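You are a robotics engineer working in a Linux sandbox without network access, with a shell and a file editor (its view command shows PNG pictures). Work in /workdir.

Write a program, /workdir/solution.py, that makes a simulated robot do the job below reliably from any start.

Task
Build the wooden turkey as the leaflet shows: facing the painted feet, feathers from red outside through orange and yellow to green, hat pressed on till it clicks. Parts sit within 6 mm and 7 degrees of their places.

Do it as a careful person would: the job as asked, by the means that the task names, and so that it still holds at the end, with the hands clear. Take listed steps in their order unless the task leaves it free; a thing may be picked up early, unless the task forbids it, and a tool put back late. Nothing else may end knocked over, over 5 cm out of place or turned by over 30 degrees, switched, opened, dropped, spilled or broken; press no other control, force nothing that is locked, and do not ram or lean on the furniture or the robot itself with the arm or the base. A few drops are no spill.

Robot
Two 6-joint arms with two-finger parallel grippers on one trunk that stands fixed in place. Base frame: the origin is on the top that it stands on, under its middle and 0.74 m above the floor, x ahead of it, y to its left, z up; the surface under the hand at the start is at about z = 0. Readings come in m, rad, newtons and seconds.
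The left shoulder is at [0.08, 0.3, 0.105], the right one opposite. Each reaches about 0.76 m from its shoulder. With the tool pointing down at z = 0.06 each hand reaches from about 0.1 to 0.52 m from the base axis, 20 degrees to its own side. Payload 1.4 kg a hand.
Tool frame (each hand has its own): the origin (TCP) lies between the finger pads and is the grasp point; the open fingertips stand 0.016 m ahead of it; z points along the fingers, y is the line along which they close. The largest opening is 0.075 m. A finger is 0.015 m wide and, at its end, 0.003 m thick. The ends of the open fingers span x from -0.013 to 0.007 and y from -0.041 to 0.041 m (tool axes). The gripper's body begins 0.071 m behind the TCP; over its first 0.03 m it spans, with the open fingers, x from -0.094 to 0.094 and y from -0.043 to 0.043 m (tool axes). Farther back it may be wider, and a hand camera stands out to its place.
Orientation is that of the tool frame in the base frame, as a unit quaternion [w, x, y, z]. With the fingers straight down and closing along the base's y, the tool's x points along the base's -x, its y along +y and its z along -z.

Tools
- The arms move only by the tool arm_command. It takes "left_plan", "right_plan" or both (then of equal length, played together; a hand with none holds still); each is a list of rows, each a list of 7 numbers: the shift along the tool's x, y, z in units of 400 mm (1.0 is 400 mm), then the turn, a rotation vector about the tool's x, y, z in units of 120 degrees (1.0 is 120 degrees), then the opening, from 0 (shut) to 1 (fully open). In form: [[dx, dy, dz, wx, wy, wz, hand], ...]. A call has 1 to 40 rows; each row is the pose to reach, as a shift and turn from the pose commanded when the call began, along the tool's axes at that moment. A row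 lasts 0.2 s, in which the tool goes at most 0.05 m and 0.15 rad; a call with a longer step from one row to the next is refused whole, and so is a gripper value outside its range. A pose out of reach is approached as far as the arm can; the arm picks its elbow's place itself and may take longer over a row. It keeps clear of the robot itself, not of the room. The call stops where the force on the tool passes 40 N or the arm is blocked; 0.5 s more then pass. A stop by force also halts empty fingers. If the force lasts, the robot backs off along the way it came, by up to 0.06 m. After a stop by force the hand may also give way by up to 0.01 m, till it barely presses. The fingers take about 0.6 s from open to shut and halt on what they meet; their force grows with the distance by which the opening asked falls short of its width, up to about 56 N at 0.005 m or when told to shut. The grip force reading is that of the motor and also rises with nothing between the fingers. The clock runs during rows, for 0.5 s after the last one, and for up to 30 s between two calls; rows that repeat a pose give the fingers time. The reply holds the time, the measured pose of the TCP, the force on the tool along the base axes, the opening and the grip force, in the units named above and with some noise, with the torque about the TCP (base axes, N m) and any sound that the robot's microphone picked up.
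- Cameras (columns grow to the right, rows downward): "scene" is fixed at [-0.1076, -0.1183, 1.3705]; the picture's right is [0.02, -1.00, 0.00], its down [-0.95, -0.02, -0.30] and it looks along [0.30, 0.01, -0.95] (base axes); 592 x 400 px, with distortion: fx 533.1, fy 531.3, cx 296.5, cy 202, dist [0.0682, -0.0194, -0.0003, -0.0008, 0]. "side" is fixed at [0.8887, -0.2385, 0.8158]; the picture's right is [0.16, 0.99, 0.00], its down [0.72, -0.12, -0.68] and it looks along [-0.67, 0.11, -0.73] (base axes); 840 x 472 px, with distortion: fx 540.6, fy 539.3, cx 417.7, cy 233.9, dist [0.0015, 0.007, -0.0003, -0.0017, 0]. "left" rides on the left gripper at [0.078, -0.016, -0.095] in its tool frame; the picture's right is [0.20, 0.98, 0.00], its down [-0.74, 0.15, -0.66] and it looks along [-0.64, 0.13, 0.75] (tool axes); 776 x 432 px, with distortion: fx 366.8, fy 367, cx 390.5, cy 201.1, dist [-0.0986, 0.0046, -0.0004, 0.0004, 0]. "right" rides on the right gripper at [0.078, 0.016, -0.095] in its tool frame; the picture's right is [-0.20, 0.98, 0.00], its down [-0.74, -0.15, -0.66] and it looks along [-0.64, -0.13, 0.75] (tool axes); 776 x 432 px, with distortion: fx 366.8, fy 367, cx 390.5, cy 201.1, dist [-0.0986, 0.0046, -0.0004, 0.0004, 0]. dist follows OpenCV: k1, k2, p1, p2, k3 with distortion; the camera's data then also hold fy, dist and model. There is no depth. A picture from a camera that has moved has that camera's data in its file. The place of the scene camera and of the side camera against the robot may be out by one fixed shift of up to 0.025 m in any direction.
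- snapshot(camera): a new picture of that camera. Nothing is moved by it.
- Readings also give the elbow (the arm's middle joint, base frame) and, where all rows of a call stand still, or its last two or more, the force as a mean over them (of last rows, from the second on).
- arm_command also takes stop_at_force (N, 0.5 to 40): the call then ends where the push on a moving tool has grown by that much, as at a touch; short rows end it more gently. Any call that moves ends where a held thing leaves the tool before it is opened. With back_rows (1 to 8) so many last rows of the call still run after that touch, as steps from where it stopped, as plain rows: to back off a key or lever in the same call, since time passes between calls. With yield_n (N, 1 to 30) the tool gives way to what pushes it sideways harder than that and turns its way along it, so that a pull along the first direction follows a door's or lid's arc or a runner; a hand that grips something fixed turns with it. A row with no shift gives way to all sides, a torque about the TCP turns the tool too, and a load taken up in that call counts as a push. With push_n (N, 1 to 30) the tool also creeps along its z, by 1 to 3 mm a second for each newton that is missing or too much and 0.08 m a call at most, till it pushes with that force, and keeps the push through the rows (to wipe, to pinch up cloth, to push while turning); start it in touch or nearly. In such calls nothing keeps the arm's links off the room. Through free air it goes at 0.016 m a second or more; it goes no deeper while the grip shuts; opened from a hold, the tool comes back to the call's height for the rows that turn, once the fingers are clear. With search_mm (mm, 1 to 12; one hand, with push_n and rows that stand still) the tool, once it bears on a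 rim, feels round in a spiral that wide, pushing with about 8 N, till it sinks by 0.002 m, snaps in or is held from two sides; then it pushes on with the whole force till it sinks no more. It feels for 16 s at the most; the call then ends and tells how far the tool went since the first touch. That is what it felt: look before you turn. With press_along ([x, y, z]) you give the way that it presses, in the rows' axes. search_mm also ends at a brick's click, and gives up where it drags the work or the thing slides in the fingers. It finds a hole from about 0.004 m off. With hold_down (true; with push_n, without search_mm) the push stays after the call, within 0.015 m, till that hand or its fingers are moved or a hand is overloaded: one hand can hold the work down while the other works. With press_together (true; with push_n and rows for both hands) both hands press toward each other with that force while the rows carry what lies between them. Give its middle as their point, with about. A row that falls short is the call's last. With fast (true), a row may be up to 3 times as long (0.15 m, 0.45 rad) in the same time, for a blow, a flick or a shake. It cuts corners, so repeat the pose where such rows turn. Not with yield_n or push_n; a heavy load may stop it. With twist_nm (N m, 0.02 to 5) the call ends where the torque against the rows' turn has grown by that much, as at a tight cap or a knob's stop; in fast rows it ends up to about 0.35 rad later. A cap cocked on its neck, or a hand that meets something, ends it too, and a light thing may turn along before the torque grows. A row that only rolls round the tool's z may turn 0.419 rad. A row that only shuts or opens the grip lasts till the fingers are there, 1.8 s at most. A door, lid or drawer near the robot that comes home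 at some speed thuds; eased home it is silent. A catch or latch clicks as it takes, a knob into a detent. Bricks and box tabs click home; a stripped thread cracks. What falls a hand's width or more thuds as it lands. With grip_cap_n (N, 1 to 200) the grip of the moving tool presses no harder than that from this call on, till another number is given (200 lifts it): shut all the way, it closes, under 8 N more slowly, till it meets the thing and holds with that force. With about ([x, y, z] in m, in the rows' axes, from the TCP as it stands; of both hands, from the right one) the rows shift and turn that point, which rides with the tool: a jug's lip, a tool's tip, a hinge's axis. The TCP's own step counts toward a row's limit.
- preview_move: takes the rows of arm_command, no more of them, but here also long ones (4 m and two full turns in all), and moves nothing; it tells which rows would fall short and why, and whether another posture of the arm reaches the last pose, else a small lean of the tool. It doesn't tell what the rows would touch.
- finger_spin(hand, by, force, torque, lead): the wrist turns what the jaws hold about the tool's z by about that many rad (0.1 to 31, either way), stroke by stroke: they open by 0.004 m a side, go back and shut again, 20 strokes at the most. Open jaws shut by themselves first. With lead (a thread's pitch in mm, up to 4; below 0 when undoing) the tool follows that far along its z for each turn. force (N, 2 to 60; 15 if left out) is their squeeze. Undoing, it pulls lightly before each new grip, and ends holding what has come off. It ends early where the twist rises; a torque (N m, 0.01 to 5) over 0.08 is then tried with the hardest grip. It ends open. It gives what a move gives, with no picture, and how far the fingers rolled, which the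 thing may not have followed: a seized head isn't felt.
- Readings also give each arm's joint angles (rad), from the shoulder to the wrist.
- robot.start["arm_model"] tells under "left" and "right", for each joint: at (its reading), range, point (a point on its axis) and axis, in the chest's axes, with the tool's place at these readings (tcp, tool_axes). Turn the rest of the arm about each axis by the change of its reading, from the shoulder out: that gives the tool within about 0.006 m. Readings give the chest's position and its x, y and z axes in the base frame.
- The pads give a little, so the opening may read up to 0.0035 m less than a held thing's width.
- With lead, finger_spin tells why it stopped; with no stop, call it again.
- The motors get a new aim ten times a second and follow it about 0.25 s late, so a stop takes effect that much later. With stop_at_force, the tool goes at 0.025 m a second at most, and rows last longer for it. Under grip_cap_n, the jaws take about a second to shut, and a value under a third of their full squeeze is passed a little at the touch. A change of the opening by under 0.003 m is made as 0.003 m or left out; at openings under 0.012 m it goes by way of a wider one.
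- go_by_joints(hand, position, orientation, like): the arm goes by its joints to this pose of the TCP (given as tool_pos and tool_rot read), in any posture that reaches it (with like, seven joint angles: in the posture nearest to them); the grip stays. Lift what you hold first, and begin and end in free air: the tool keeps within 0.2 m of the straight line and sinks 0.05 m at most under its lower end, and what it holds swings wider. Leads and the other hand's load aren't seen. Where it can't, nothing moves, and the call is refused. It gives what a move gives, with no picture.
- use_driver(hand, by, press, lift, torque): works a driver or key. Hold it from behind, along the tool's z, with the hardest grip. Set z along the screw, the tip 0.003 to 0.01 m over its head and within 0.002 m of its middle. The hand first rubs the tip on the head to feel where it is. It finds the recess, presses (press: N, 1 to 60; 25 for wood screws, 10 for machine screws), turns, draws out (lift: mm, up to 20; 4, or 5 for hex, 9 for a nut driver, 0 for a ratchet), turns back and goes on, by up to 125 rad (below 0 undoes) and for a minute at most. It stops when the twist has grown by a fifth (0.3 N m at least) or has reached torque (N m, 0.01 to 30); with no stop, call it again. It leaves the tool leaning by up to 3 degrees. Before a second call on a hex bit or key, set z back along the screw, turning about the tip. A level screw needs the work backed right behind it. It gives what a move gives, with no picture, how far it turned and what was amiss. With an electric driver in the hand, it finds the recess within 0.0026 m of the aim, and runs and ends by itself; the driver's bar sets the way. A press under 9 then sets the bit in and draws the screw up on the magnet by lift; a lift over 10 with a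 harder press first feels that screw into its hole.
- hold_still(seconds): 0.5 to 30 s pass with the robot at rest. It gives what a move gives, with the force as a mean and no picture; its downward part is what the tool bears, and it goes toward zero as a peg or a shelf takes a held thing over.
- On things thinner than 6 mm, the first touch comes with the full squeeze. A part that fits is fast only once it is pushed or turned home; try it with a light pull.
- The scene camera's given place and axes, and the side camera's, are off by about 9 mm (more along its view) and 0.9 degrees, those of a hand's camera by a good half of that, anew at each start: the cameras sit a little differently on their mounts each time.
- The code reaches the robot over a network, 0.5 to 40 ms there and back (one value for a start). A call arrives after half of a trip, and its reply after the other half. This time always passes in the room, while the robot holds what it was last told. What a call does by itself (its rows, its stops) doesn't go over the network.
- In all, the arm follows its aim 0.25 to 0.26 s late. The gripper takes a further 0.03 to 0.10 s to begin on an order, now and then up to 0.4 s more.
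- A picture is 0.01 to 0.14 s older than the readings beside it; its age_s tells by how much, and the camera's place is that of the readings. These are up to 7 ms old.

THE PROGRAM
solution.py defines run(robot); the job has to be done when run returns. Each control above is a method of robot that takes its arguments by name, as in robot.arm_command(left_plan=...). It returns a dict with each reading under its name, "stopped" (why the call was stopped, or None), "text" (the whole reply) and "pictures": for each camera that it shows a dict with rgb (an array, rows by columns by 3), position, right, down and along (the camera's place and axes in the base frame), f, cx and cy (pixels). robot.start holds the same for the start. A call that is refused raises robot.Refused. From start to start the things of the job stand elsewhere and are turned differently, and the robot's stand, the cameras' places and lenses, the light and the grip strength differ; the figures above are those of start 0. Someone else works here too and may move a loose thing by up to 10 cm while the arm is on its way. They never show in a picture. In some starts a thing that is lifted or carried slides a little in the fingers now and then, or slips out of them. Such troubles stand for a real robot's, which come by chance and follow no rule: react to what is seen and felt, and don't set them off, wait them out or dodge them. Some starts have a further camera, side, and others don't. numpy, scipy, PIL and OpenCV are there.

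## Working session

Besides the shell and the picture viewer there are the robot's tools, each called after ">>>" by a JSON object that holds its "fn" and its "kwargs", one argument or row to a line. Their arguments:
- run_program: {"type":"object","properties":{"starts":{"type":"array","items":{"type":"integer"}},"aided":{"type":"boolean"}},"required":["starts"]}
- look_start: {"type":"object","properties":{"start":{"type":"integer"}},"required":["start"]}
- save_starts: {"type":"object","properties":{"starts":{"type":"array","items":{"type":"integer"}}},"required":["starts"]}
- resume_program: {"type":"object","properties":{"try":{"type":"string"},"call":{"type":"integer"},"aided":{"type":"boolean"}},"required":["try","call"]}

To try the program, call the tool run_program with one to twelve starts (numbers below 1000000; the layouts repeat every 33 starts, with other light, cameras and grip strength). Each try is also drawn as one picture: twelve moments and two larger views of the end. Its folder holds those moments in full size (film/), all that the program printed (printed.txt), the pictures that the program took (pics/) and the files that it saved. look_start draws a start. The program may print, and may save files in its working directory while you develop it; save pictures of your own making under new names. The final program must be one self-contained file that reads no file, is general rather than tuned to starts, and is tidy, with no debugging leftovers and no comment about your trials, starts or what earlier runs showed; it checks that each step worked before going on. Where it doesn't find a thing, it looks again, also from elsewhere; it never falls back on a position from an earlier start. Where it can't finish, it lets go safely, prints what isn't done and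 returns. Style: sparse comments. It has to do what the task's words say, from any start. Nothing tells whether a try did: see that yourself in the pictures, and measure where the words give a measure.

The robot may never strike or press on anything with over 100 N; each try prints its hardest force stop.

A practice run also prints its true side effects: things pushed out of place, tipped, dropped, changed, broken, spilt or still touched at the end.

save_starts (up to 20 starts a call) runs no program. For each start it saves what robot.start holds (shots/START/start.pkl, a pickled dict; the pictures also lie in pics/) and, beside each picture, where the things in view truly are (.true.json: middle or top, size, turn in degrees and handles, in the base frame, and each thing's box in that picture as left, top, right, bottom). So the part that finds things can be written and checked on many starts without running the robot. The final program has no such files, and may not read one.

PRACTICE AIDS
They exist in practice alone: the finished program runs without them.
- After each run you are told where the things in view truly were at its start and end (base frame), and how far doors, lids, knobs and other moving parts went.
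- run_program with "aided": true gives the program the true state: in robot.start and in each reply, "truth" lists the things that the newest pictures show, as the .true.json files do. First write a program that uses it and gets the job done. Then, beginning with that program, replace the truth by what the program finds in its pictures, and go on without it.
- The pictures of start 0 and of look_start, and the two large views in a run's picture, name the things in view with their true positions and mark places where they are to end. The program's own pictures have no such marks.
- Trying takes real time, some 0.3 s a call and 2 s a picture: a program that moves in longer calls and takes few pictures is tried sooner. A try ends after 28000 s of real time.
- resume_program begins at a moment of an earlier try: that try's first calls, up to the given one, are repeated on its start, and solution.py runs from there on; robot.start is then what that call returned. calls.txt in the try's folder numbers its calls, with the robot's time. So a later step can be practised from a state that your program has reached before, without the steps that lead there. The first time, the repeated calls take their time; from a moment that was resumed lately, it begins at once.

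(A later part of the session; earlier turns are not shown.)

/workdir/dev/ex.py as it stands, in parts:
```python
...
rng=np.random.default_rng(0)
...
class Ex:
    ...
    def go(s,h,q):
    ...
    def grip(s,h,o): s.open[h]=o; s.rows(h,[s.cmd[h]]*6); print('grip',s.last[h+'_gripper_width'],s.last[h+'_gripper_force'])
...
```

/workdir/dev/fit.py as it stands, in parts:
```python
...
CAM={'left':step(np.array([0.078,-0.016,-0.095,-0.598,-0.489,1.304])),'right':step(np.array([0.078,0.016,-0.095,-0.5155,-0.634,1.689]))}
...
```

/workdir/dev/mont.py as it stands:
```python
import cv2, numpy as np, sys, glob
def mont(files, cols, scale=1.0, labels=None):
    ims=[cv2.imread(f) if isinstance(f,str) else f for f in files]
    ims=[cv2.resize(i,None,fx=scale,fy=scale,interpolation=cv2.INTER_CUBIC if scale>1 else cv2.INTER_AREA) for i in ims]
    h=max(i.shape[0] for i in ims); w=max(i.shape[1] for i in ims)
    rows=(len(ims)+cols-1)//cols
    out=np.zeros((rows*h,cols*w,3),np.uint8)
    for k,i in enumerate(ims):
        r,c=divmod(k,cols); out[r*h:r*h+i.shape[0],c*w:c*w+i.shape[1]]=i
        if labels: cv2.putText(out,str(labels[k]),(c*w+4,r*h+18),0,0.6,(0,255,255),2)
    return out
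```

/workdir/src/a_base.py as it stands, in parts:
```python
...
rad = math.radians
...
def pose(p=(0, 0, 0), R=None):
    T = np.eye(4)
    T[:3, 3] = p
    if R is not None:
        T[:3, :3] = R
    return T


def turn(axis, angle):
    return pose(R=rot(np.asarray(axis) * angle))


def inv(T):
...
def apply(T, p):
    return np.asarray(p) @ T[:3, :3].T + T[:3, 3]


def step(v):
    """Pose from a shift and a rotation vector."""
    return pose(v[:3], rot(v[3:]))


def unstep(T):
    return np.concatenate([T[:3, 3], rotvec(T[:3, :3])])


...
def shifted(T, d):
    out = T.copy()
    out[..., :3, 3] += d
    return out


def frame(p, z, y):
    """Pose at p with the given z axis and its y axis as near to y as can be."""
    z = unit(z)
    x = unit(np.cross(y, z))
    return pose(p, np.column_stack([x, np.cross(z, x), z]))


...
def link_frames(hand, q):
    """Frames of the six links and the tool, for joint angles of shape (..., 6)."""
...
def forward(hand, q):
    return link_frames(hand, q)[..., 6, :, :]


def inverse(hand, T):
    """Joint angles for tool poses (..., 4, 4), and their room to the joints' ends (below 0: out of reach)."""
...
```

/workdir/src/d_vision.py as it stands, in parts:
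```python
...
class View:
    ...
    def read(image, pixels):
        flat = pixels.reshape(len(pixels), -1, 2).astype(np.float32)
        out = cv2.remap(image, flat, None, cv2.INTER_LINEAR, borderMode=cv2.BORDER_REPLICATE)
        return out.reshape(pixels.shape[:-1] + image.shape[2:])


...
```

```bash
cd /workdir/dev; cat > k1.py <<'EOF'
from fit import *
from scipy.optimize import least_squares
np.set_printoptions(precision=1,suppress=True,linewidth=190)
cams=pickle.load(open('cams2.pkl','rb'))
MASS=[(1,[0,0,0.13],1.3),(2,[-0.055,0,0.125],0.9),(3,[-0.04,0,0.06],0.45),(4,[0,0,0.03],0.38),(5,[0.005,0,0.09],0.6)]
def torque(h,q):
    F=link_frames(h,q); t=np.zeros(6)
    for l,p,m in MASS:
        P=apply(F[l],p)
        for j in range(l+1): t[j]+=F[j][:3,AXES[j]]@np.cross(P-F[j][:3,3],[0,0,-9.81*m])
    return t
def tool(s,h): return pose(s['last'][h+'_tool_pos'],Rotation.from_quat(s['last'][h+'_tool_rot'],scalar_first=True).as_matrix())
for run in ['009_start0','009_start5']:
    D=pickle.load(open(f'/workdir/runs/{run}/shots.pkl','rb'))
    for h in HANDS:
        ks=[k for k,s in enumerate(D['shots']) if s['cam']==h and cams[run,k][0]>0.85 and cams[run,k][2]>250 and (k>40 or k%4==0)]
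        Q=np.array([inverse(h,tool(D['shots'][k],h))[0] for k in ks]); C=[cams[run,k][1] for k in ks]; tq=np.array([torque(h,q) for q in Q])
        QC=np.array([inverse(h,D['shots'][k]['cmd'][h])[0] for k in ks])
        dirs=np.array([np.tanh((D['shots'][k]['q'][h]-D['shots'][k-1]['q'][h])/0.004) for k in ks])
        def res(x,mode,prior=True):
            dq=x[:6]+0*Q
            if mode>=1: dq=dq+tq*x[12:18]
            if mode>=2: dq=dq+np.tanh(tq/0.05)*x[18:24]
            if mode>=3: dq=dq+dirs*x[24:30]*(np.abs(tq)<0.1)
            B=step(x[30:36]*([1,1,0,0,0,1] if mode<4 else 1))
            if mode>=5: dq=dq+Q*x[36:42]
            r=np.array([unstep(inv(B@forward(h,q+d)@CAM[h]@step(x[6:12]))@c) for q,d,c in zip(Q,dq,C)])
            if not prior: return r
            return np.r_[(r/[1e-3,1e-3,1e-3,3e-3,3e-3,3e-3]).ravel(),x[:6]/0.03,x[6:9]/0.004,x[9:12]/0.015,x[12:18]/0.02,x[18:30]/0.01,x[30:33]/0.001,x[33:36]/0.005,x[36:]/0.01]
        print(run,h,len(ks),'raw rms',np.sqrt((res(np.zeros(42),0,False)**2).mean(0))*1000)
        for mode in range(6):
            x=least_squares(res,np.zeros(42),args=(mode,),loss='soft_l1').x
            print(mode,'rms',np.sqrt((res(x,mode,False)**2).mean(0))*1000)
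            if mode in(3,5): print('   off',x[:6]*1e3,'mount',x[6:12]*1e3,'base',x[30:36]*1e3,'\n   flex',x[12:18]*1e3,'sign',x[18:24]*1e3,'dir',x[24:30]*1e3,x[36:]*1e3)
        print('|cmd-q|',np.median(np.abs(QC-Q),0)*1e3,np.abs(QC-Q).max(0)*1e3)
EOF
python3 k1.py
```

```text
009_start0 left 22 raw rms [ 4.3  4.5  5.5 11.8 28.5 14.7]
0 rms [1.1 1.2 1.6 2.3 4.7 2.5]
1 rms [1.2 1.1 1.4 2.3 4.1 2.3]
2 rms [1.1 1.1 1.3 2.7 3.4 2.1]
3 rms [1.  0.8 1.1 2.7 3.1 1.3]
   off [  7.2   6.5 -24.4  18.8  -1.3  22.1] mount [ 3.  -1.3 -6.  -4.4 -3.5 -2.1] base [ 0.2  0.4  0.   0.   0.  -0.9] 
   flex [ -0.    0.6   3.3   4.8 -11.3   0.3] sign [ 0.   0.7 -2.2  4.6  3.   1.3] dir [-2.8 -0.  -0.  -2.6  0.5  0. ] [0. 0. 0. 0. 0. 0.]
4 rms [0.8 0.7 0.9 2.5 2.6 1.5]
5 rms [0.7 0.6 0.8 2.5 2.4 1.6]
   off [12.3  2.4 -4.8 15.3  5.3 20.5] mount [ 3.  -1.8 -5.7 -4.5 -3.3 -2.2] base [  0.9   1.1  -0.2  -1.7 -10.2  -5.4] 
   flex [ 0.   2.  -3.3  7.4 -3.1  1.1] sign [-0.   0.3 -0.5  6.1  2.8  6.8] dir [-2.7 -0.   0.  -4.2  0.5 -0.7] [ 0.6 -1.8  9.9  1.5  1.   0.3]
|cmd-q| [ 5.8 21.7 17.5 11.5 13.4 10.4] [ 9.  30.4 25.1 19.7 18.2 16.4]
009_start0 right 32 raw rms [12.3  6.8  9.  50.  83.6 32.4]
0 rms [1.4 1.2 0.8 3.7 5.1 3.9]
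1 rms [1.  1.  1.  3.2 4.5 3.7]
2 rms [1.  1.  1.1 3.2 4.4 3.5]
3 rms [1.  0.8 1.  3.4 3.9 2.6]
   off [-23.5   4.3 -16.1  63.4  52.4  35.6] mount [ 3.1 -1.8  1.2  2.8 -4.8 -2.1] base [ 4.1 -3.5  0.   0.   0.  41.7] 
   flex [-0.   0.6  4.1  1.1 -5.9  0.3] sign [ 0.   1.2 -1.6  2.7  1.1  2.7] dir [-3.  -1.3 -0.  -2.1 -0.  -1.7] [0. 0. 0. 0. 0. 0.]
4 rms [0.9 0.6 0.6 3.2 3.1 2.7]
5 rms [0.8 0.6 0.6 3.  2.9 2.5]
   off [-24.3   8.1 -23.7  72.8  48.7  37.1] mount [ 3.  -2.9  2.2  2.9 -4.6 -1.7] base [  5.8  -3.8  -1.2   2.8 -13.1  42.7] 
   flex [ 0.   1.5  2.   2.7 -0.1  1.3] sign [ 0.   2.7 -2.1  2.8  0.3  5.6] dir [-3.1 -0.9  0.  -4.7 -0.2 -1.2] [ 1.2 -0.1  6.3 -1.1 -6.8 -0.9]
|cmd-q| [ 7.1 23.7 28.  44.6 15.  10.8] [ 24.3  67.1  73.7 105.3  49.4  43.5]
009_start5 left 19 raw rms [ 8.4 11.8 11.1 33.8 48.1 39.6]
0 rms [1.  1.2 1.3 4.8 2.2 2.8]
1 rms [1.  1.3 1.  4.3 1.9 2.8]
2 rms [1.  1.3 1.  3.9 1.6 3. ]
3 rms [0.9 1.  0.5 4.4 2.  3.1]
   off [ 30.6  21.    1.9  58.1 -10.2   9.3] mount [ 4.1 -3.4 -3.3  2.7  0.9 -2.2] base [  2.9   1.7   0.    0.    0.  -32. ] 
   flex [ 0.  -1.4  1.4 -9.4 -1.1  0.6] sign [-0.   1.9  0.2  3.1  2.7  2.2] dir [-2.7  0.   0.   0.  -2.9 -0.4] [0. 0. 0. 0. 0. 0.]
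4 rms [0.7 0.9 0.3 3.8 1.8 2.2]
5 rms [0.6 0.9 0.4 3.8 1.7 2. ]
   off [43.7 14.5  0.7 65.8 -8.4  6.5] mount [ 4.  -3.7 -2.9  2.5  1.  -3. ] base [  2.7   1.   -1.4  -7.   -8.1 -41.5] 
   flex [ 0.  -0.8  1.7 -8.9 -5.1 -0.2] sign [-0.   1.5  0.1  3.2  3.  -0.4] dir [-3.2 -0.  -0.   0.  -2.7 -0.1] [ 5.1  2.9  0.6 -1.4 -1.9 -0.5]
|cmd-q| [ 3.6 18.  15.5 17.8 12.3  7.6] [ 8.8 25.8 24.4 31.5 18.1 12.8]
009_start5 right 25 raw rms [ 9.3  4.3  4.2 48.6 64.6 40.9]
0 rms [0.8 1.2 0.8 5.4 5.6 7.7]
1 rms [0.8 1.3 0.9 2.5 4.9 5.9]
2 rms [0.8 1.3 0.9 2.6 5.  5.3]
3 rms [0.7 1.2 1.  2.6 4.4 4.7]
   off [-41.8   2.9  21.1  43.6  24.  -37. ] mount [ 1.1  1.9 -3.4  8.2  8.4 -4. ] base [ 0.7  1.3  0.   0.   0.  43.7] 
   flex [ -0.   -1.1  -1.7  10.9 -21.7  -1.1] sign [ 0.   0.3  2.  -0.5 -1.8 -6.8] dir [-2.9 -0.  -0.  -6.5 -1.7 -0.2] [0. 0. 0. 0. 0. 0.]
4 rms [0.6 0.8 0.6 2.4 3.3 2.5]
5 rms [0.6 0.8 0.7 2.2 2.7 2.9]
   off [-45.2  13.4 -18.5  56.4  22.3 -34.2] mount [ 1.   0.4 -2.1  6.1  7.9 -3.8] base [  1.2  -0.   -1.    1.2 -18.9  50. ] 
   flex [0.  0.6 2.2 8.1 8.6 0.1] sign [ 0.   1.4 -1.8 -1.  -0.8  0.2] dir [-3.  -0.  -0.  -4.9 -1.2 -0.3] [ 0.3  1.9  9.  -3.9  3.3  0.2]
|cmd-q| [ 9.2 15.3 15.7 12.6 16.9  8.3] [1413.1  372.4  816.6  496.8  940.5 1520.1]
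```

```bash
cd /workdir/dev; cat > k4.py <<'EOF'
from fit import *
np.set_printoptions(precision=3,suppress=True,linewidth=190)
for s in (0,5,12,25):
    S=pickle.load(open(f'../shots/{s}/start.pkl','rb')); m=S['arm_model']['right']
    print(s,{k:v for k,v in m.items() if k!='joints'} if isinstance(m,dict) else m)
    if s==0: print(m)
for run in ['009_start0','009_start5']:
    D=pickle.load(open(f'/workdir/runs/{run}/shots.pkl','rb'))
    seen=set()
    for k,s in enumerate(D['shots']):
        h=s['cam']; qc=inverse(h,s['cmd'][h])[0]
        t=[l for l in s['last']['text'].split('\n') if not l.startswith(('left','right','t:','chest'))]
        if k>40 and (t or np.abs(qc-s['q'][h]).max()>0.05): print(k,h,qc,s['q'][h],t)
print(D['shots'][9]['last']['text'][600:1100])
EOF
python3 k4.py | cut -c1-1500; head -c 1500 ../runs/009_start5/calls.txt
```

```text
0 {'at': [0.01134, 0.43284, 0.0, 1.35961, 1.35158, 1.56067, 0.01449], 'range': [[-2.58309, 3.01942], [-1.53589, 2.05949], [0.0, 0.0], [0.03491, 3.05433], [-1.53589, 1.53589], [0.03491, 3.10669], [-2.05949, 2.05949]], 'point': [[0.06, -0.3, -0.0409], [0.08, -0.2997, 0.0], [0.08, -0.2997, 0.0], [0.1907, -0.2985, 0.2397], [0.4429, -0.2956, 0.2443], [0.4822, -0.2952, 0.1702], [0.4426, -0.2953, 0.135]], 'axis': [[0.0, 0.0, 1.0], [-0.0113, 0.9999, 0.0], [0.0, 0.0, 0.0], [-0.0113, 0.9999, 0.0], [-0.0113, 0.9999, 0.0], [-0.9999, -0.0113, 0.0025], [-0.0026, 0.01, -0.9999]], 'slides': [False, False, False, False, False, False, False], 'tcp': [0.3983, -0.2939, 0.0042], 'tool_axes': [[-1.0, 0.0032, 0.0027], [0.0032, 0.9999, 0.01], [-0.0026, 0.01, -0.9999]]}
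{'at': [0.01134, 0.43284, 0.0, 1.35961, 1.35158, 1.56067, 0.01449], 'range': [[-2.58309, 3.01942], [-1.53589, 2.05949], [0.0, 0.0], [0.03491, 3.05433], [-1.53589, 1.53589], [0.03491, 3.10669], [-2.05949, 2.05949]], 'point': [[0.06, -0.3, -0.0409], [0.08, -0.2997, 0.0], [0.08, -0.2997, 0.0], [0.1907, -0.2985, 0.2397], [0.4429, -0.2956, 0.2443], [0.4822, -0.2952, 0.1702], [0.4426, -0.2953, 0.135]], 'axis': [[0.0, 0.0, 1.0], [-0.0113, 0.9999, 0.0], [0.0, 0.0, 0.0], [-0.0113, 0.9999, 0.0], [-0.0113, 0.9999, 0.0], [-0.9999, -0.0113, 0.0025], [-0.0026, 0.01, -0.9999]], 'slides': [False, False, False, False, False, False, False], 'tcp': [0.3983, -0.2939, 0.0042], 'tool_axes': [[-1.0, 0.0032, 0.0027], [0.0032, 0.9999, 0.01], [-0.0026, 0.01, -0.9999]]}
5 {'at': [0.01012, 0.44366, 0.0, 1.28456, 1.42489, 1.55683, 0.01274], 'range': [[-2.58309, 3.01942], [-1.53589, 2.05949], [0.0, 0.0], [0.03491, 3.05433], [-1.53589, 1.53589], [0.03491, 3.10669], [-2.05949, 2.05949]], 'point': [[0.06, -0.3, -0.0409], [0.08, -0.2998, 0.0], [0.08, -0.2998, 0.0], [0.1933, -0.2986, 0.2385], [0.4447, -0.2961, 0.2593], [0.4833, -0.2957, 0.1849], [0.4434, -0.2957, 0.15]], 'axis': [[0.0, 0.0, 1.0], [-0.01, 1.0, 0.0], [0.0, 0.0, 0.0], [-0.01, 1.0, 0.0], [-0.01, 1.0, 0.0], [-0.9999, -0.01, 0.0115], [-0.0117, 0.0139, -0.9998]], 'slides': [False, False, False, False, False, False, False], 'tcp': [0.3979, -0.2937, 0.0196], 'tool_axes': [[-0.9999, 0.0027, 0.0117], [0.0029, 0.9999, 0.0139], [-0.0117, 0.0139, -0.9998]]}
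12 {'at': [-0.78156, 0.08814, 0.0, 1.73678, 1.32767, 1.58109, -0.77004], 'range': [[-2.58309, 3.01942], [-1.53589, 2.05949], [0.0, 0.0], [0.03491, 3.05433], [-1.53589, 1.53589], [0.03491, 3.10669], [-2.05949, 2.05949]], 'point': [[0.06, -0.3, -0.0409], [0.0742, -0.3141, 0.0], [0.0742, -0.3141, 0.0], [0.0907, -0.3304, 0.263], [0.2698, -0.5081, 0.2595], [0.2972, -0.5354, 0.185], [0.2686, -0.5075, 0.1502]], 'axis': [[0.0, 0.0, 1.0], [0.7044, 0.7099, 0.0], [0.0, 0.0, 0.0], [0.7044, 0.7099, 0.0], [0.7044, 0.7099, 0.0], [-0.7098, 0.7043, 0.0111], [-0.0152, 0.0005, -0.9999]], 'slides': [False, False, False, False, False, False, False], 'tcp': [0.2226, -0.5069, 0.0199], 'tool_axes': [[-0.9998, 0.0114, 0.0152], [0.0114, 0.9999, 0.0003], [-0.0152, 0.0005, -0.9999]]}
25 {'at': [0.00995, 0.44017, 0.0, 1.28701, 1.42297, 1.56085, 0.01222], 'range': [[-2.58309, 3.01942], [-1.53589, 2.05949], [0.0, 0.0], [0.03491, 3.05433], [-1.53589, 1.53589], [0.03491, 3.10669], [-2.05949, 2.05949]], 'point': [[0.06, -0.3, -0.0409], [0.08, -0.2998, 0.0], [0.08, -0.2998, 0.0], [0.1925, -0.2986, 0.2389], [0.4438, -0.2961, 0.26], [0.4827, -0.2958, 0.1856], [0.4429, -0.2958, 0.1507]], 'axis': [[0.0, 0.0, 1.0], [-0.01, 1.0, 0.0], [0.0, 0.0, 0.0], [-0.01, 1.0, 0.0], [-0.01, 1.0, 0.0], [-0.9999, -0.01, 0.0085], [-0.0086, 0.0099, -0.9999]], 'slides': [False, False, False, False, False, False, False], 'tcp': [0.3978, -0.2944, 0.0201], 'tool_axes': [[-1.0, 0.0023, 0.0086], [0.0023, 0.9999, 0.0099], [-0.0086, 0.0099, -0.9999]]}
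42 right [ 0.353  0.077  1.871  0.991 -0.341  0.947] [ 0.346  0.026  1.908  0.951 -0.337  0.929] []
43 right [ 1.174  0.027  2.095  1.153  0.759 -1.993] [ 1.161  0.023  2.112  1.086  0.794 -1.969] []
44 right [ 0.587 -0.072  2.037  1.09  -0.013  1.763] [ 0.585 -0.096  2.084  1.033  0.005  1.747] []
45 right [ 0.509 -0.223  1.922  1.053 -0.05   1.935] [ 0.515 -0.271  1.988  1.005 -0.032  1.923] []
46 right [ 0.599 -0.009  1.921  1.116  0.096  1.006] [ 0.583 -0.068  1.977  1.04   0.101  1.011] []
47 right [ 0.618 -0.137  1.943  1.243 -0.058 -1.511] [ 0.602 -0.173  1.97   1.171 -0.039 -1.508] []
48 right [ 0.777 -0.038  1.794  1.033  0.215  1.713] [ 0.764 -0.105  1.857  0.988  0.23   1.695] []
49 right [ 1.019  0.015  1.821  1.452  0.481 -1.765] [ 1.012 -0.038  1.854  1.388  0.504 -1.745] []
50 right [ 0.793  0.388  1.346  1.47   0.303 -0.943] [ 0.799  0.321  1.396  1.412  0.342 -0.949] []
52 right [ 1.449  0.115  2.03   0.997  1.006 -1.683] [ 1.442  0.093  2.086  0.922  1.05  -1.693] []
53 right [-0.123 -0.441  2.466  0.682 -0.956  0.616] [-0.147 -0.475  2.496  0.583 -1.006  0.637] []
54 right [ 0.121  0.282  1.513  1.359 -0.494 -1.528] [ 0.098  0.227  1.553  1.307 -0.529 -1.532] []
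55 right [ 1.13  -0.891  2.806  0.329  0.632 -1.396] [ 1.108 -0.909  2.852  0.222  0.64  -1.438] []
56 right [ 0.665 -0.821  2.595  0.767 -0.046 -1.483] [ 0.661 -0.864  2.67   0.668 -0.026 -1.487] []
57 right [ 0.755 -0.102  1.991  1.136  0.28   0.943] [ 0.737 -0.161  2.053  1.058  0.288  0.925] []
58 right [0.869 0.517 1.245 1.441 0.19  0.596] [0.86  0.456 1.293 1.381 0.23  0.609] []
59 right [-0.049 -0.343  2.58   0.283 -1.043  0.618] [-0.054 -0.333  2.592  0.195 -1.058  0.628] []
60 right [ 1.33  -0.509  2.48   0.977  0.8   -1.449] [ 1.321 -0.545  2.52   0.908  0.867 -1.463] []
62 right [ 0.831 -0.131  1.882  1.063  0.404 -0.825] [ 0.831 -0.162  1.941  0.99   0.426 -0.813] []
49 right [ 0.451 -0.769  2.362  1.196  0.155 -1.528] [ 0.155 -0.665  2.346  0.991 -0.094 -0.01 ] []
50 right [ 0.682 -0.263  2.311  0.751  0.58  -0.47 ] [-0.127 -0.122  2.183  0.963 -0.004  0.51 ] []
51 right [ 0.119  0.001  1.798  1.205 -0.196 -1.55 ] [-0.834 -0.295  2.503  0.757 -0.744 -0.696] []
52 right [ 0.6   -0.701  2.403  0.778  0.199  0.724] [-0.813 -0.328  2.505  0.75  -0.742 -0.595] []
53 right [0.646 0.325 1.512 1.41  0.24  0.475] [ 0.016  0.028  2.119  0.913  0.087 -0.25 ] []
54 right [ 0.994 -0.35   2.279  1.296  0.632 -1.102] [-0.307 -0.642  2.653  0.689  0.098 -2.028] []
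55 right [-0.052  0.118  1.728  1.271 -0.38  -1.99 ] [-0.337 -0.415  2.527  0.744  0.033 -2.049] []
56 right [-0.13  -0.421  2.322  0.885 -0.283 -0.038] [-0.562 -0.902  2.805  0.674 -0.019 -0.887] []
57 right [ 0.639 -0.164  1.993  1.119  0.405 -1.981] [ 1.047 -0.141  2.81   0.833  0.918 -1.66 ] []
58 right [-0.128 -0.27   2.011  1.26  -0.642 -0.374] [ 0.002 -0.752  2.684  1.045  0.127 -0.976] []
59 right [-0.572  0.149  2.087  1.381 -0.895  1.86 ] [-0.122 -0.644  2.642  1.026  0.085 -0.651] []
60 right [ 0.127 -0.153  2.072  1.189 -0.288 -1.849] [-0.471 -0.534  2.574  0.979  0.338 -2.042] []
61 right [ 0.611 -0.415  2.172  1.132  0.495  0.294] [ 0.084 -0.658  2.721  1.084  0.824 -0.386] []
62 right [-0.192 -0.568  2.275  0.843 -0.33   1.833] [ 0.084 -0.656  2.723  1.082  0.831 -0.346] []
lbow: [0.0291, -0.313, 0.3641]
right joints allow a turn about the tool's z of: [3.84, -0.524]
chest position: [0.0001, -0.0002, 0.1051]
chest axes: [[1.0, 0.0, 0.0], [0.0, 1.0, 0.0], [0.0, 0.0, 1.0]]
1 0.8 s go_by_joints
2 1.5 s go_by_joints
3 3.8 s arm_command
4 6.1 s arm_command
5 8.2 s arm_command
6 10.4 s arm_command
7 14.8 s arm_command
8 14.8 s snapshot
9 15.8 s arm_command
10 15.8 s snapshot
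11 16.7 s arm_command
12 16.7 s snapshot
13 17.7 s arm_command
14 17.7 s snapshot
15 18.6 s arm_command
16 18.6 s snapshot
17 19.6 s arm_command
18 19.6 s snapshot
19 20.5 s arm_command
20 20.5 s snapshot
21 21.4 s arm_command
22 21.4 s snapshot
23 22.4 s arm_command
24 22.4 s snapshot
25 23.4 s arm_command
26 23.4 s snapshot
27 24.3 s arm_command
28 24.3 s snapshot
29 25.3 s arm_command
30 25.3 s snapshot
31 26.2 s arm_command
32 26.2 s snapshot
33 27.1 s arm_command
34 27.2 s snapshot
35 28.1 s arm_command
36 28.1 s snapshot
37 29.1 s arm_command
38 29.1 s snapshot
39 30.0 s arm_command
40 30.0 s snapshot
41 30.9 s arm_command
42 30.9 s snapshot
43 31.9 s arm_command
44 31.9 s snapshot
45 32.8 s arm_command
46 32.8 s snapshot
47 33.8 s arm_command
48 33.8 s snapshot
49 34.7 s arm_command
50 34.7 s snapshot
51 35.7 s arm_command
52 35.7 s snapshot
53 36.6 s arm_command
54 36.6 s snapshot
55 37.6 s arm_command
56 37.6 s snapshot
57 38.5 s arm_command
58 38.5 s snapshot
59 39.5 s arm_command
60 39.5 s snapshot
61 40.4 s arm_command
62 40.4 s snapshot
63 41.4 s arm_command
64 41.4 s snapshot
65 42.3 s arm_command
66 42.3 s snapshot
67 43.2 s arm_command
68 43.2 s snapshot
69 44.2 s arm_command
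70 44.2 s snapshot
71 45.1 s arm_command
72 45.1 s snapshot
73 46.1 s arm_command
74 46
```

```bash
cd /workdir/dev; cat > k5.py <<'EOF'
exec(open('k1.py').read().split("for run in")[0])
def fk(h,q,E):
    T=pose(FOOT[h])
    for i,a in enumerate(AXES): T=T@pose(LINKS[i])@step(E[i])@turn(np.eye(3)[a],q[i])
    return T@pose(TCP)
for run in ['009_start0','009_start5']:
    D=pickle.load(open(f'/workdir/runs/{run}/shots.pkl','rb'))
    for h in HANDS:
        ks=[k for k,s in enumerate(D['shots']) if s['cam']==h and cams[run,k][0]>0.85 and cams[run,k][2]>250 and (k>40 or k%4==0)]
        Q=np.array([inverse(h,tool(D['shots'][k],h))[0] for k in ks]); C=[cams[run,k][1] for k in ks]; tq=np.array([torque(h,q) for q in Q])
        dirs=np.array([np.tanh((D['shots'][k]['q'][h]-D['shots'][k-1]['q'][h])/0.004) for k in ks])
        side=np.where(np.abs(tq)>0.05,np.sign(tq),-dirs)
        def res(x,prior=True):
            E=x[:36].reshape(6,6); dq=tq*x[42:48]+side*x[48:54]
            r=np.array([unstep(inv(fk(h,q+d,E)@CAM[h]@step(x[36:42]))@c) for q,d,c in zip(Q,dq,C)])
            if not prior: return r
            sg=np.tile([0.005]*3+[0.005]*3,(6,1)); sg[range(6),3+np.array(AXES)]=0.05
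            return np.r_[(r/[.5e-3,.5e-3,.5e-3,2e-3,2e-3,2e-3]).ravel(),(E/sg).ravel(),x[36:39]/0.004,x[39:42]/0.01,x[42:48]/0.005,(x[48:]-0.003)/0.003]
        x=least_squares(res,np.zeros(54),loss='soft_l1').x
        print(run,h,len(ks),'rms',np.sqrt((res(x,False)**2).mean(0))*1000,'mount',x[36:42]*1e3,'flex',x[42:48]*1e3,'side',x[48:]*1e3)
        print(x[:36].reshape(6,6)*1e3)
        err=np.array([(c@inv(CAM[h]@step(x[36:42])))[:3,3]-forward(h,q)[:3,3] for q,c in zip(Q,C)]); print('tcp err',err.mean(0)*1e3,err.std(0)*1e3)
EOF
python3 k5.py
```

```text
009_start0 left 22 rms [0.6 0.5 0.8 2.5 2.7 1.3] mount [ 3.  -2.1 -5.5 -4.1 -2.1 -3.1] flex [-0.   0.5  2.3  5.5  1.8  0.4] side [2.8 3.  3.  4.8 1.1 0.5]
[[  3.5   0.4  -0.6  -0.5 -10.3   1.2]
 [ -6.9   0.4  -0.6  -1.    3.3   0. ]
 [  0.6   0.4   2.4  -1.9 -12.8  -2.2]
 [ -1.8   0.4   3.2  -2.3  14.1   0.2]
 [ -0.7   0.4   3.6   2.4   0.2  -2.3]
 [ -0.7  -0.5  -2.    0.    0.5  20.2]]
tcp err [ 1.   4.6 -3.4] [1.4 1.2 1.5]
009_start0 right 32 rms [0.7 0.6 0.5 3.4 3.4 2.8] mount [ 2.3 -1.6  0.5  2.3 -4.  -3.9] flex [-0.   0.9 -0.4  6.6  3.1  0.8] side [3.5 0.7 3.  3.  1.7 1.8]
[[ 16.9  -2.3  -2.    0.2 -11.2  18.7]
 [ -0.3   0.1  -2.   -2.6   4.6   0.2]
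 [  0.2   0.1   3.8  -1.2   0.2  -1.7]
 [ -2.2   0.1   1.7  -4.   68.9   5.9]
 [  0.2   0.1   2.7  49.6   0.3  -3.1]
 [  0.2   0.1   2.2   0.4   1.2  42.1]]
tcp err [ 6.3 -6.3 -3.7] [3.7 6.4 5.3]
009_start5 left 19 rms [0.4 0.8 0.4 3.1 1.6 1.7] mount [ 3.9 -4.3 -2.   2.7  0.3 -2.3] flex [-0.   0.4 -0.2 -2.6 -3.1  0.5] side [3.4 3.  3.  3.1 1.3 0.3]
[[  9.3   6.1  -4.7   0.2 -10.8 -15.4]
 [ 12.7   1.1  -4.8  -0.5 -10.7  -0.2]
 [ -0.8   1.1   0.4  -2.6  11.1   4.4]
 [ -0.9   1.1  -1.5  -2.4  66.8   1.4]
 [ -0.2   1.1  -3.3  -5.7   0.4  -5.6]
 [ -0.2   1.7   0.9  -0.1  -1.6   2.5]]
tcp err [  8.    9.6 -15. ] [2.7 2.1 3.3]
009_start5 right 25 rms [0.3 0.7 0.6 2.1 2.6 1.9] mount [ 1.3 -0.  -1.9  5.8  4.   0.1] flex [ 0.   0.4 -2.8 15.   8.5 -0.2] side [3.3 3.  3.1 1.3 0.9 0.8]
[[ 16.6   3.7  -1.6   5.3 -23.9  13.3]
 [  3.1  -1.   -1.8  -8.7  13.7   0.1]
 [ -0.2  -1.    1.5   2.3  18.9   0.1]
 [ -0.4  -1.   -1.5   2.1  54.4   4.1]
 [  1.4  -1.    1.8  21.1   0.3   9.5]
 [  1.4   0.9  -2.2   0.2  -1.9 -44.1]]
tcp err [ 3.6 -2.1 -0.2] [3.8 4.9 4.1]
```

```bash
cd /workdir; cat > solution.py <<'EOF'
import sys; sys.path.insert(0,'/workdir/dev')
from ex import *
import time
np.set_printoptions(precision=3,suppress=True,linewidth=190)
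def run(robot):
    e=Ex(robot)
    R,L='right','left'
    park=np.array([0,-0.3,1.7,1.2,0,0])
    e.go(L,park); e.go(R,park); e.grip(L,0); e.grip(R,0.2)
    def pv(h,Ts,show=True):
        rows=[]
        for T in Ts:
            v=unstep(inv(e.cmd[h])@T); rows.append([*(v[:3]/0.4),*(v[3:]/rad(120)),e.open[h]])
        t=time.time(); r=robot.preview_move(**{h+'_plan':np.array(rows).tolist()})
        if show: print(round(time.time()-t,2),{k:v for k,v in r.items() if k!='pictures'})
        return r
    pv(R,[shifted(e.cmd[R],[0,0,0.01])])
    pv(R,list(forward(R,park+np.linspace(0,1,20)[:,None]*(np.array([0.155,-0.8,2.6,1.2,0,0])-park))))
    pv(R,list(forward(R,park+np.linspace(0,1,20)[:,None]*(np.array([0,0,1.5,1.7,0,0])-park))))
    A=frame([0.33,0.0,0.2],[0.5,-0.7,-0.5],[1,0,0]); 
    if inverse(L,A)[1]<0: A=A@turn(Z,math.pi)
    e.go(L,inverse(L,A)[0])
    B=frame([0.33,0.0,0.2],[0.5,0.7,-0.5],[1,0,0])
    if inverse(R,B)[1]<0: B=B@turn(Z,math.pi)
    e.go(R,inverse(R,shifted(B,[0,-0.1,0]))[0])
    pv(R,[shifted(B,[0,-0.1+0.0025*i,0]) for i in range(1,41)])
    log=[]
    e.go(L,park); e.go(R,park)
    for k in range(260):
        q=rng.uniform([-0.5,-1.3,1.2,-0.5,-1.5,-2],[2.0,0.8,3.0,1.5,1.5,2])
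        Q=park+np.linspace(0,1,41)[1:,None]*(q-park)
        try: log.append((Q,pv(R,list(forward(R,Q)),False)['text']))
        except robot.Refused as x: log.append((Q,'refused '+str(x)))
    pickle.dump(log,open('log.pkl','wb'))
EOF
```

```text
(no output)
```

>>> {"fn": "run_program", "kwargs": {
  "starts": [5],
  "aided": true
}}

```text
start 5: the program ran to its end; ended at 25 s after 274 calls; force stops 0; side effects: none; picture: runs/010_start5/film.png
truly, at the start (base frame, m): turkey stand middle [0.34, -0.224, 0.013], turned -177.0 degrees; tail block middle [0.37, -0.498, 0.069], turned -87.0 degrees; turkey body middle [0.103, -0.573, 0.053], turned 29.0 degrees; turkey wing middle [0.219, -0.491, 0.032], turned 93.0 degrees; turkey wing middle [0.225, -0.6, 0.032], turned -87.0 degrees; turkey head middle [0.284, -0.366, 0.009], turned 124.0 degrees; red feather middle [0.184, 0.093, 0.076], turned -91.0 degrees; orange feather middle [0.275, 0.173, 0.076], turned -91.0 degrees; yellow feather middle [0.273, 0.011, 0.076], turned -91.0 degrees; green feather middle [0.184, 0.147, 0.076], turned -91.0 degrees; yellow feather middle [0.274, 0.119, 0.076], turned -91.0 degrees; orange feather middle [0.183, 0.039, 0.076], turned -91.0 degrees; red feather middle [0.273, 0.065, 0.076], turned -91.0 degrees; turkey hat middle [0.161, -0.184, 0.015], turned -105.0 degrees; turkey leaflet middle [0.576, -0.16, 0.133], turned -91.0 degrees; feather holder middle [0.226, 0.092, 0.011], turned -91.0 degrees
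truly, at the end (base frame, m): turkey stand middle [0.34, -0.224, 0.013], turned -177.0 degrees; tail block middle [0.37, -0.498, 0.069], turned -87.0 degrees; turkey body middle [0.103, -0.573, 0.053], turned 29.0 degrees; turkey wing middle [0.219, -0.491, 0.032], turned 93.0 degrees; turkey wing middle [0.225, -0.6, 0.032], turned -87.0 degrees; turkey head middle [0.284, -0.366, 0.009], turned 124.0 degrees; red feather middle [0.184, 0.093, 0.076], turned -91.0 degrees; orange feather middle [0.275, 0.173, 0.076], turned -91.0 degrees; yellow feather middle [0.273, 0.011, 0.076], turned -91.0 degrees; green feather middle [0.184, 0.147, 0.076], turned -91.0 degrees; yellow feather middle [0.274, 0.119, 0.076], turned -91.0 degrees; orange feather middle [0.183, 0.039, 0.076], turned -91.0 degrees; red feather middle [0.273, 0.065, 0.076], turned -91.0 degrees; turkey hat middle [0.161, -0.184, 0.015], turned -105.0 degrees; feather holder middle [0.226, 0.092, 0.011], turned -91.0 degrees; turkey leaflet middle [0.576, -0.16, 0.133], turned -91.0 degrees
0.16, 0.133], 'size': [0.42, 0.193, 0.265], 'yaw': -91.0, 'tilt': 0, 'foot_top_z': [0.0, 0.265]}]}
0.07 {'stopped': None, 'text': 'every row is in reach', 'every row is in reach': '', 'truth': [{'name': 'turkey stand', 'centre': [0.34, -0.224, 0.013], 'size': [0.2, 0.16, 0.026], 'yaw': -177.0, 'tilt': 0, 'foot_top_z': [0.0, 0.026]}, {'name': 'tail block', 'centre': [0.37, -0.498, 0.069], 'size': [0.13, 0.024, 0.114], 'yaw': -87.0, 'tilt': 0, 'foot_top_z': [0.012, 0.126]}, {'name': 'turkey body', 'centre': [0.103, -0.573, 0.053], 'size': [0.1, 0.036, 0.106], 'yaw': 29.0, 'tilt': 0, 'foot_top_z': [0.0, 0.106]}, {'name': 'turkey wing', 'centre': [0.219, -0.491, 0.032], 'size': [0.075, 0.006, 0.054], 'yaw': 93.0, 'tilt':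 0, 'foot_top_z': [0.005, 0.059]}, {'name': 'turkey wing', 'centre': [0.225, -0.6, 0.032], 'size': [0.075, 0.006, 0.054], 'yaw': -87.0, 'tilt': 0, 'foot_top_z': [0.005, 0.059]}, {'name': 'turkey head', 'centre': [0.284, -0.366, 0.009], 'size': [0.042, 0.026, 0.1], 'yaw': 124.0, 'tilt': 78, 'foot_top_z': [-0.014, 0.033]}, {'name': 'red feather', 'centre': [0.184, 0.093, 0.076], 'size': [0.033, 0.006, 0.142], 'yaw': -91.0, 'tilt': 2, 'foot_top_z': [0.005, 0.147]}, {'name': 'orange feather', 'centre': [0.275, 0.173, 0.076], 'size': [0.033, 0.006, 0.142], 'yaw': -91.0, 'tilt': 2, 'foot_top_z': [0.005, 0.147]}, {'name': 'yellow feather', 'centre': [0.273, 0.011, 0.076], 'size': [0.033, 0.006, 0.142], 'yaw': -91.0, 'tilt': 2, 'foot_top_z': [0.005, 0.147]}, {'name': 'green feather', 'centre': [0.184, 0.147, 0.076], 'size': [0.033, 0.006, 0.142], 'yaw': -91.0, 'tilt': 2, 'foot_top_z': [0.005, 0.147]}, {'name': 'yellow feather', 'centre': [0.274, 0.119, 0.076], 'size': [0.033, 0.006, 0.142], 'yaw': -91.0, 'tilt': 2, 'foot_top_z': [0.005, 0.147]}, {'name': 'orange feather', 'centre': [0.183, 0.039, 0.076], 'size': [0.033, 0.006, 0.142], 'yaw': -91.0, 'tilt': 2, 'foot_top_z': [0.005, 0.147]}, {'name': 'red feather', 'centre': [0.273, 0.065, 0.076], 'size': [0.033, 0.006, 0.142], 'yaw': -91.0, 'tilt': 2, 'foot_top_z': [0.005, 0.147]}, {'name': 'turkey hat', 'centre': [0.161, -0.184, 0.015], 'size': [0.044, 0.044, 0.03], 'yaw': -105.0, 'tilt': 0, 'foot_top_z': [0.0, 0.03]}, {'name': 'feather holder', 'centre': [0.226, 0.092, 0.011], 'size': [0.21, 0.13, 0.022], 'yaw': -91.0, 'tilt': 0, 'foot_top_z': [0.0, 0.022]}, {'name': 'turkey leaflet', 'centre': [0.576, -0.16, 0.133], 'size': [0.42, 0.193, 0.265], 'yaw': -91.0, 'tilt': 0, 'foot_top_z': [0.0, 0.265]}]}
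```

```bash
cd /workdir/dev; sed "s/'truth':.*//" ../runs/010_start5/printed.txt | cut -c1-900; python3 - <<'EOF'
import pickle,numpy as np,collections,re
log=pickle.load(open('/workdir/runs/010_start5/log.pkl','rb'))
c=collections.Counter(re.sub(r'[-\d.]+','#',t)[:260] for Q,t in log)
for k,v in c.most_common(8): print(v,k)
print([t for Q,t in log if 'every' not in t][:3])
EOF
```

```text
grip 0.0 43.6
grip 0.015 0.1
0.05 {'stopped': None, 'text': 'every row is in reach', 'every row is in reach': '', 
0.11 {'stopped': None, 'text': "right hand would fall short: row 15, 16, 17, 18, 19, 20 (row 15: the arm would meet the robot's body; short by 0.013 m and 0.017 rad; no clear posture reaches the last pose from here; it does with the tool turned by [-0.419, 0.314, -0.052] rad about the base axes)", 'right hand would fall short': "row 15, 16, 17, 18, 19, 20 (row 15: the arm would meet the robot's body; short by 0.013 m and 0.017 rad; no clear posture reaches the last pose from here; it does with the tool turned by [-0.419, 0.314, -0.052] rad about the base axes)", 
0.1 {'stopped': None, 'text': 'right hand would fall short: row 15, 16, 17, 18, 19, 20 (row 15: joint 4 at its end (1 is at the shoulder); short by 0.004 m and 0.035 rad; no clear posture reaches the last pose from here; it does with the tool turned by [0.0, -0.262, 0.0] rad about the base axes)', 'right hand would fall short': 'row 15, 16, 17, 18, 19, 20 (row 15: joint 4 at its end (1 is at the shoulder); short by 0.004 m and 0.035 rad; no clear posture reaches the last pose from here; it does with the tool turned by [0.0, -0.262, 0.0] rad about the base axes)', 
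0.07 {'stopped': None, 'text': 'every row is in reach', 'every row is in reach': '', 
200 every row is in reach
7 right hand would fall short: row # (row #: the arm would meet the robot's body; short by # m and # rad; no clear posture reaches the last pose from here; it does with the tool turned by [#, #, #] rad about the base axes)
3 right hand would fall short: row #, #, #, #, #, #, #, # (row #: the arm would meet the robot's body; short by # m and # rad; no clear posture reaches the last pose from here; it does with the tool turned by [#, #, #] rad about the base axes)
3 right hand would fall short: row #, #, #, #, #, #, #, #, #, #, #, # (row #: the arm would meet the robot's body; short by # m and # rad; no clear posture reaches the last pose from here)
3 right hand would fall short: row #, #, # (row #: the arm would meet the robot's body; short by # m and # rad; no clear posture reaches the last pose from here; it does with the tool turned by [#, #, #] rad about the base axes)
3 right hand would fall short: row #, #, #, #, #, #, #, #, # (row #: the arm would meet the robot's body; short by # m and # rad; no clear posture reaches the last pose from here; it does with the tool turned by [#, #, #] rad about the base axes)
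3 right hand would fall short: row # (row #: joint # at its end (# is at the shoulder); short by # m and # rad; another posture of the arm reaches the last pose)
2 right hand would fall short: row # (row #: the arm is stretched; short by # m and # rad; another posture of the arm reaches the last pose)
['right hand would fall short: row 40 (row 40: the arm is stretched; short by 0.019 m and 5.603 rad; another posture of the arm reaches the last pose)', 'right hand would fall short: row 36, 37, 38, 39, 40 (row 36: joint 6 at its end (1 is at the shoulder); short by 0.003 m and 1.484 rad; another posture of the arm reaches the last pose)', "right hand would fall short: row 21, 22, 23, 24, 25, 26, 27, 28, 29, 30, 31, 32, 33, 34, 35, 36, 37, 38, 39, 40 (row 21: the arm would meet the robot's body; short by 0.006 m and 0.017 rad; no clear posture reaches the last pose from here)"]
```

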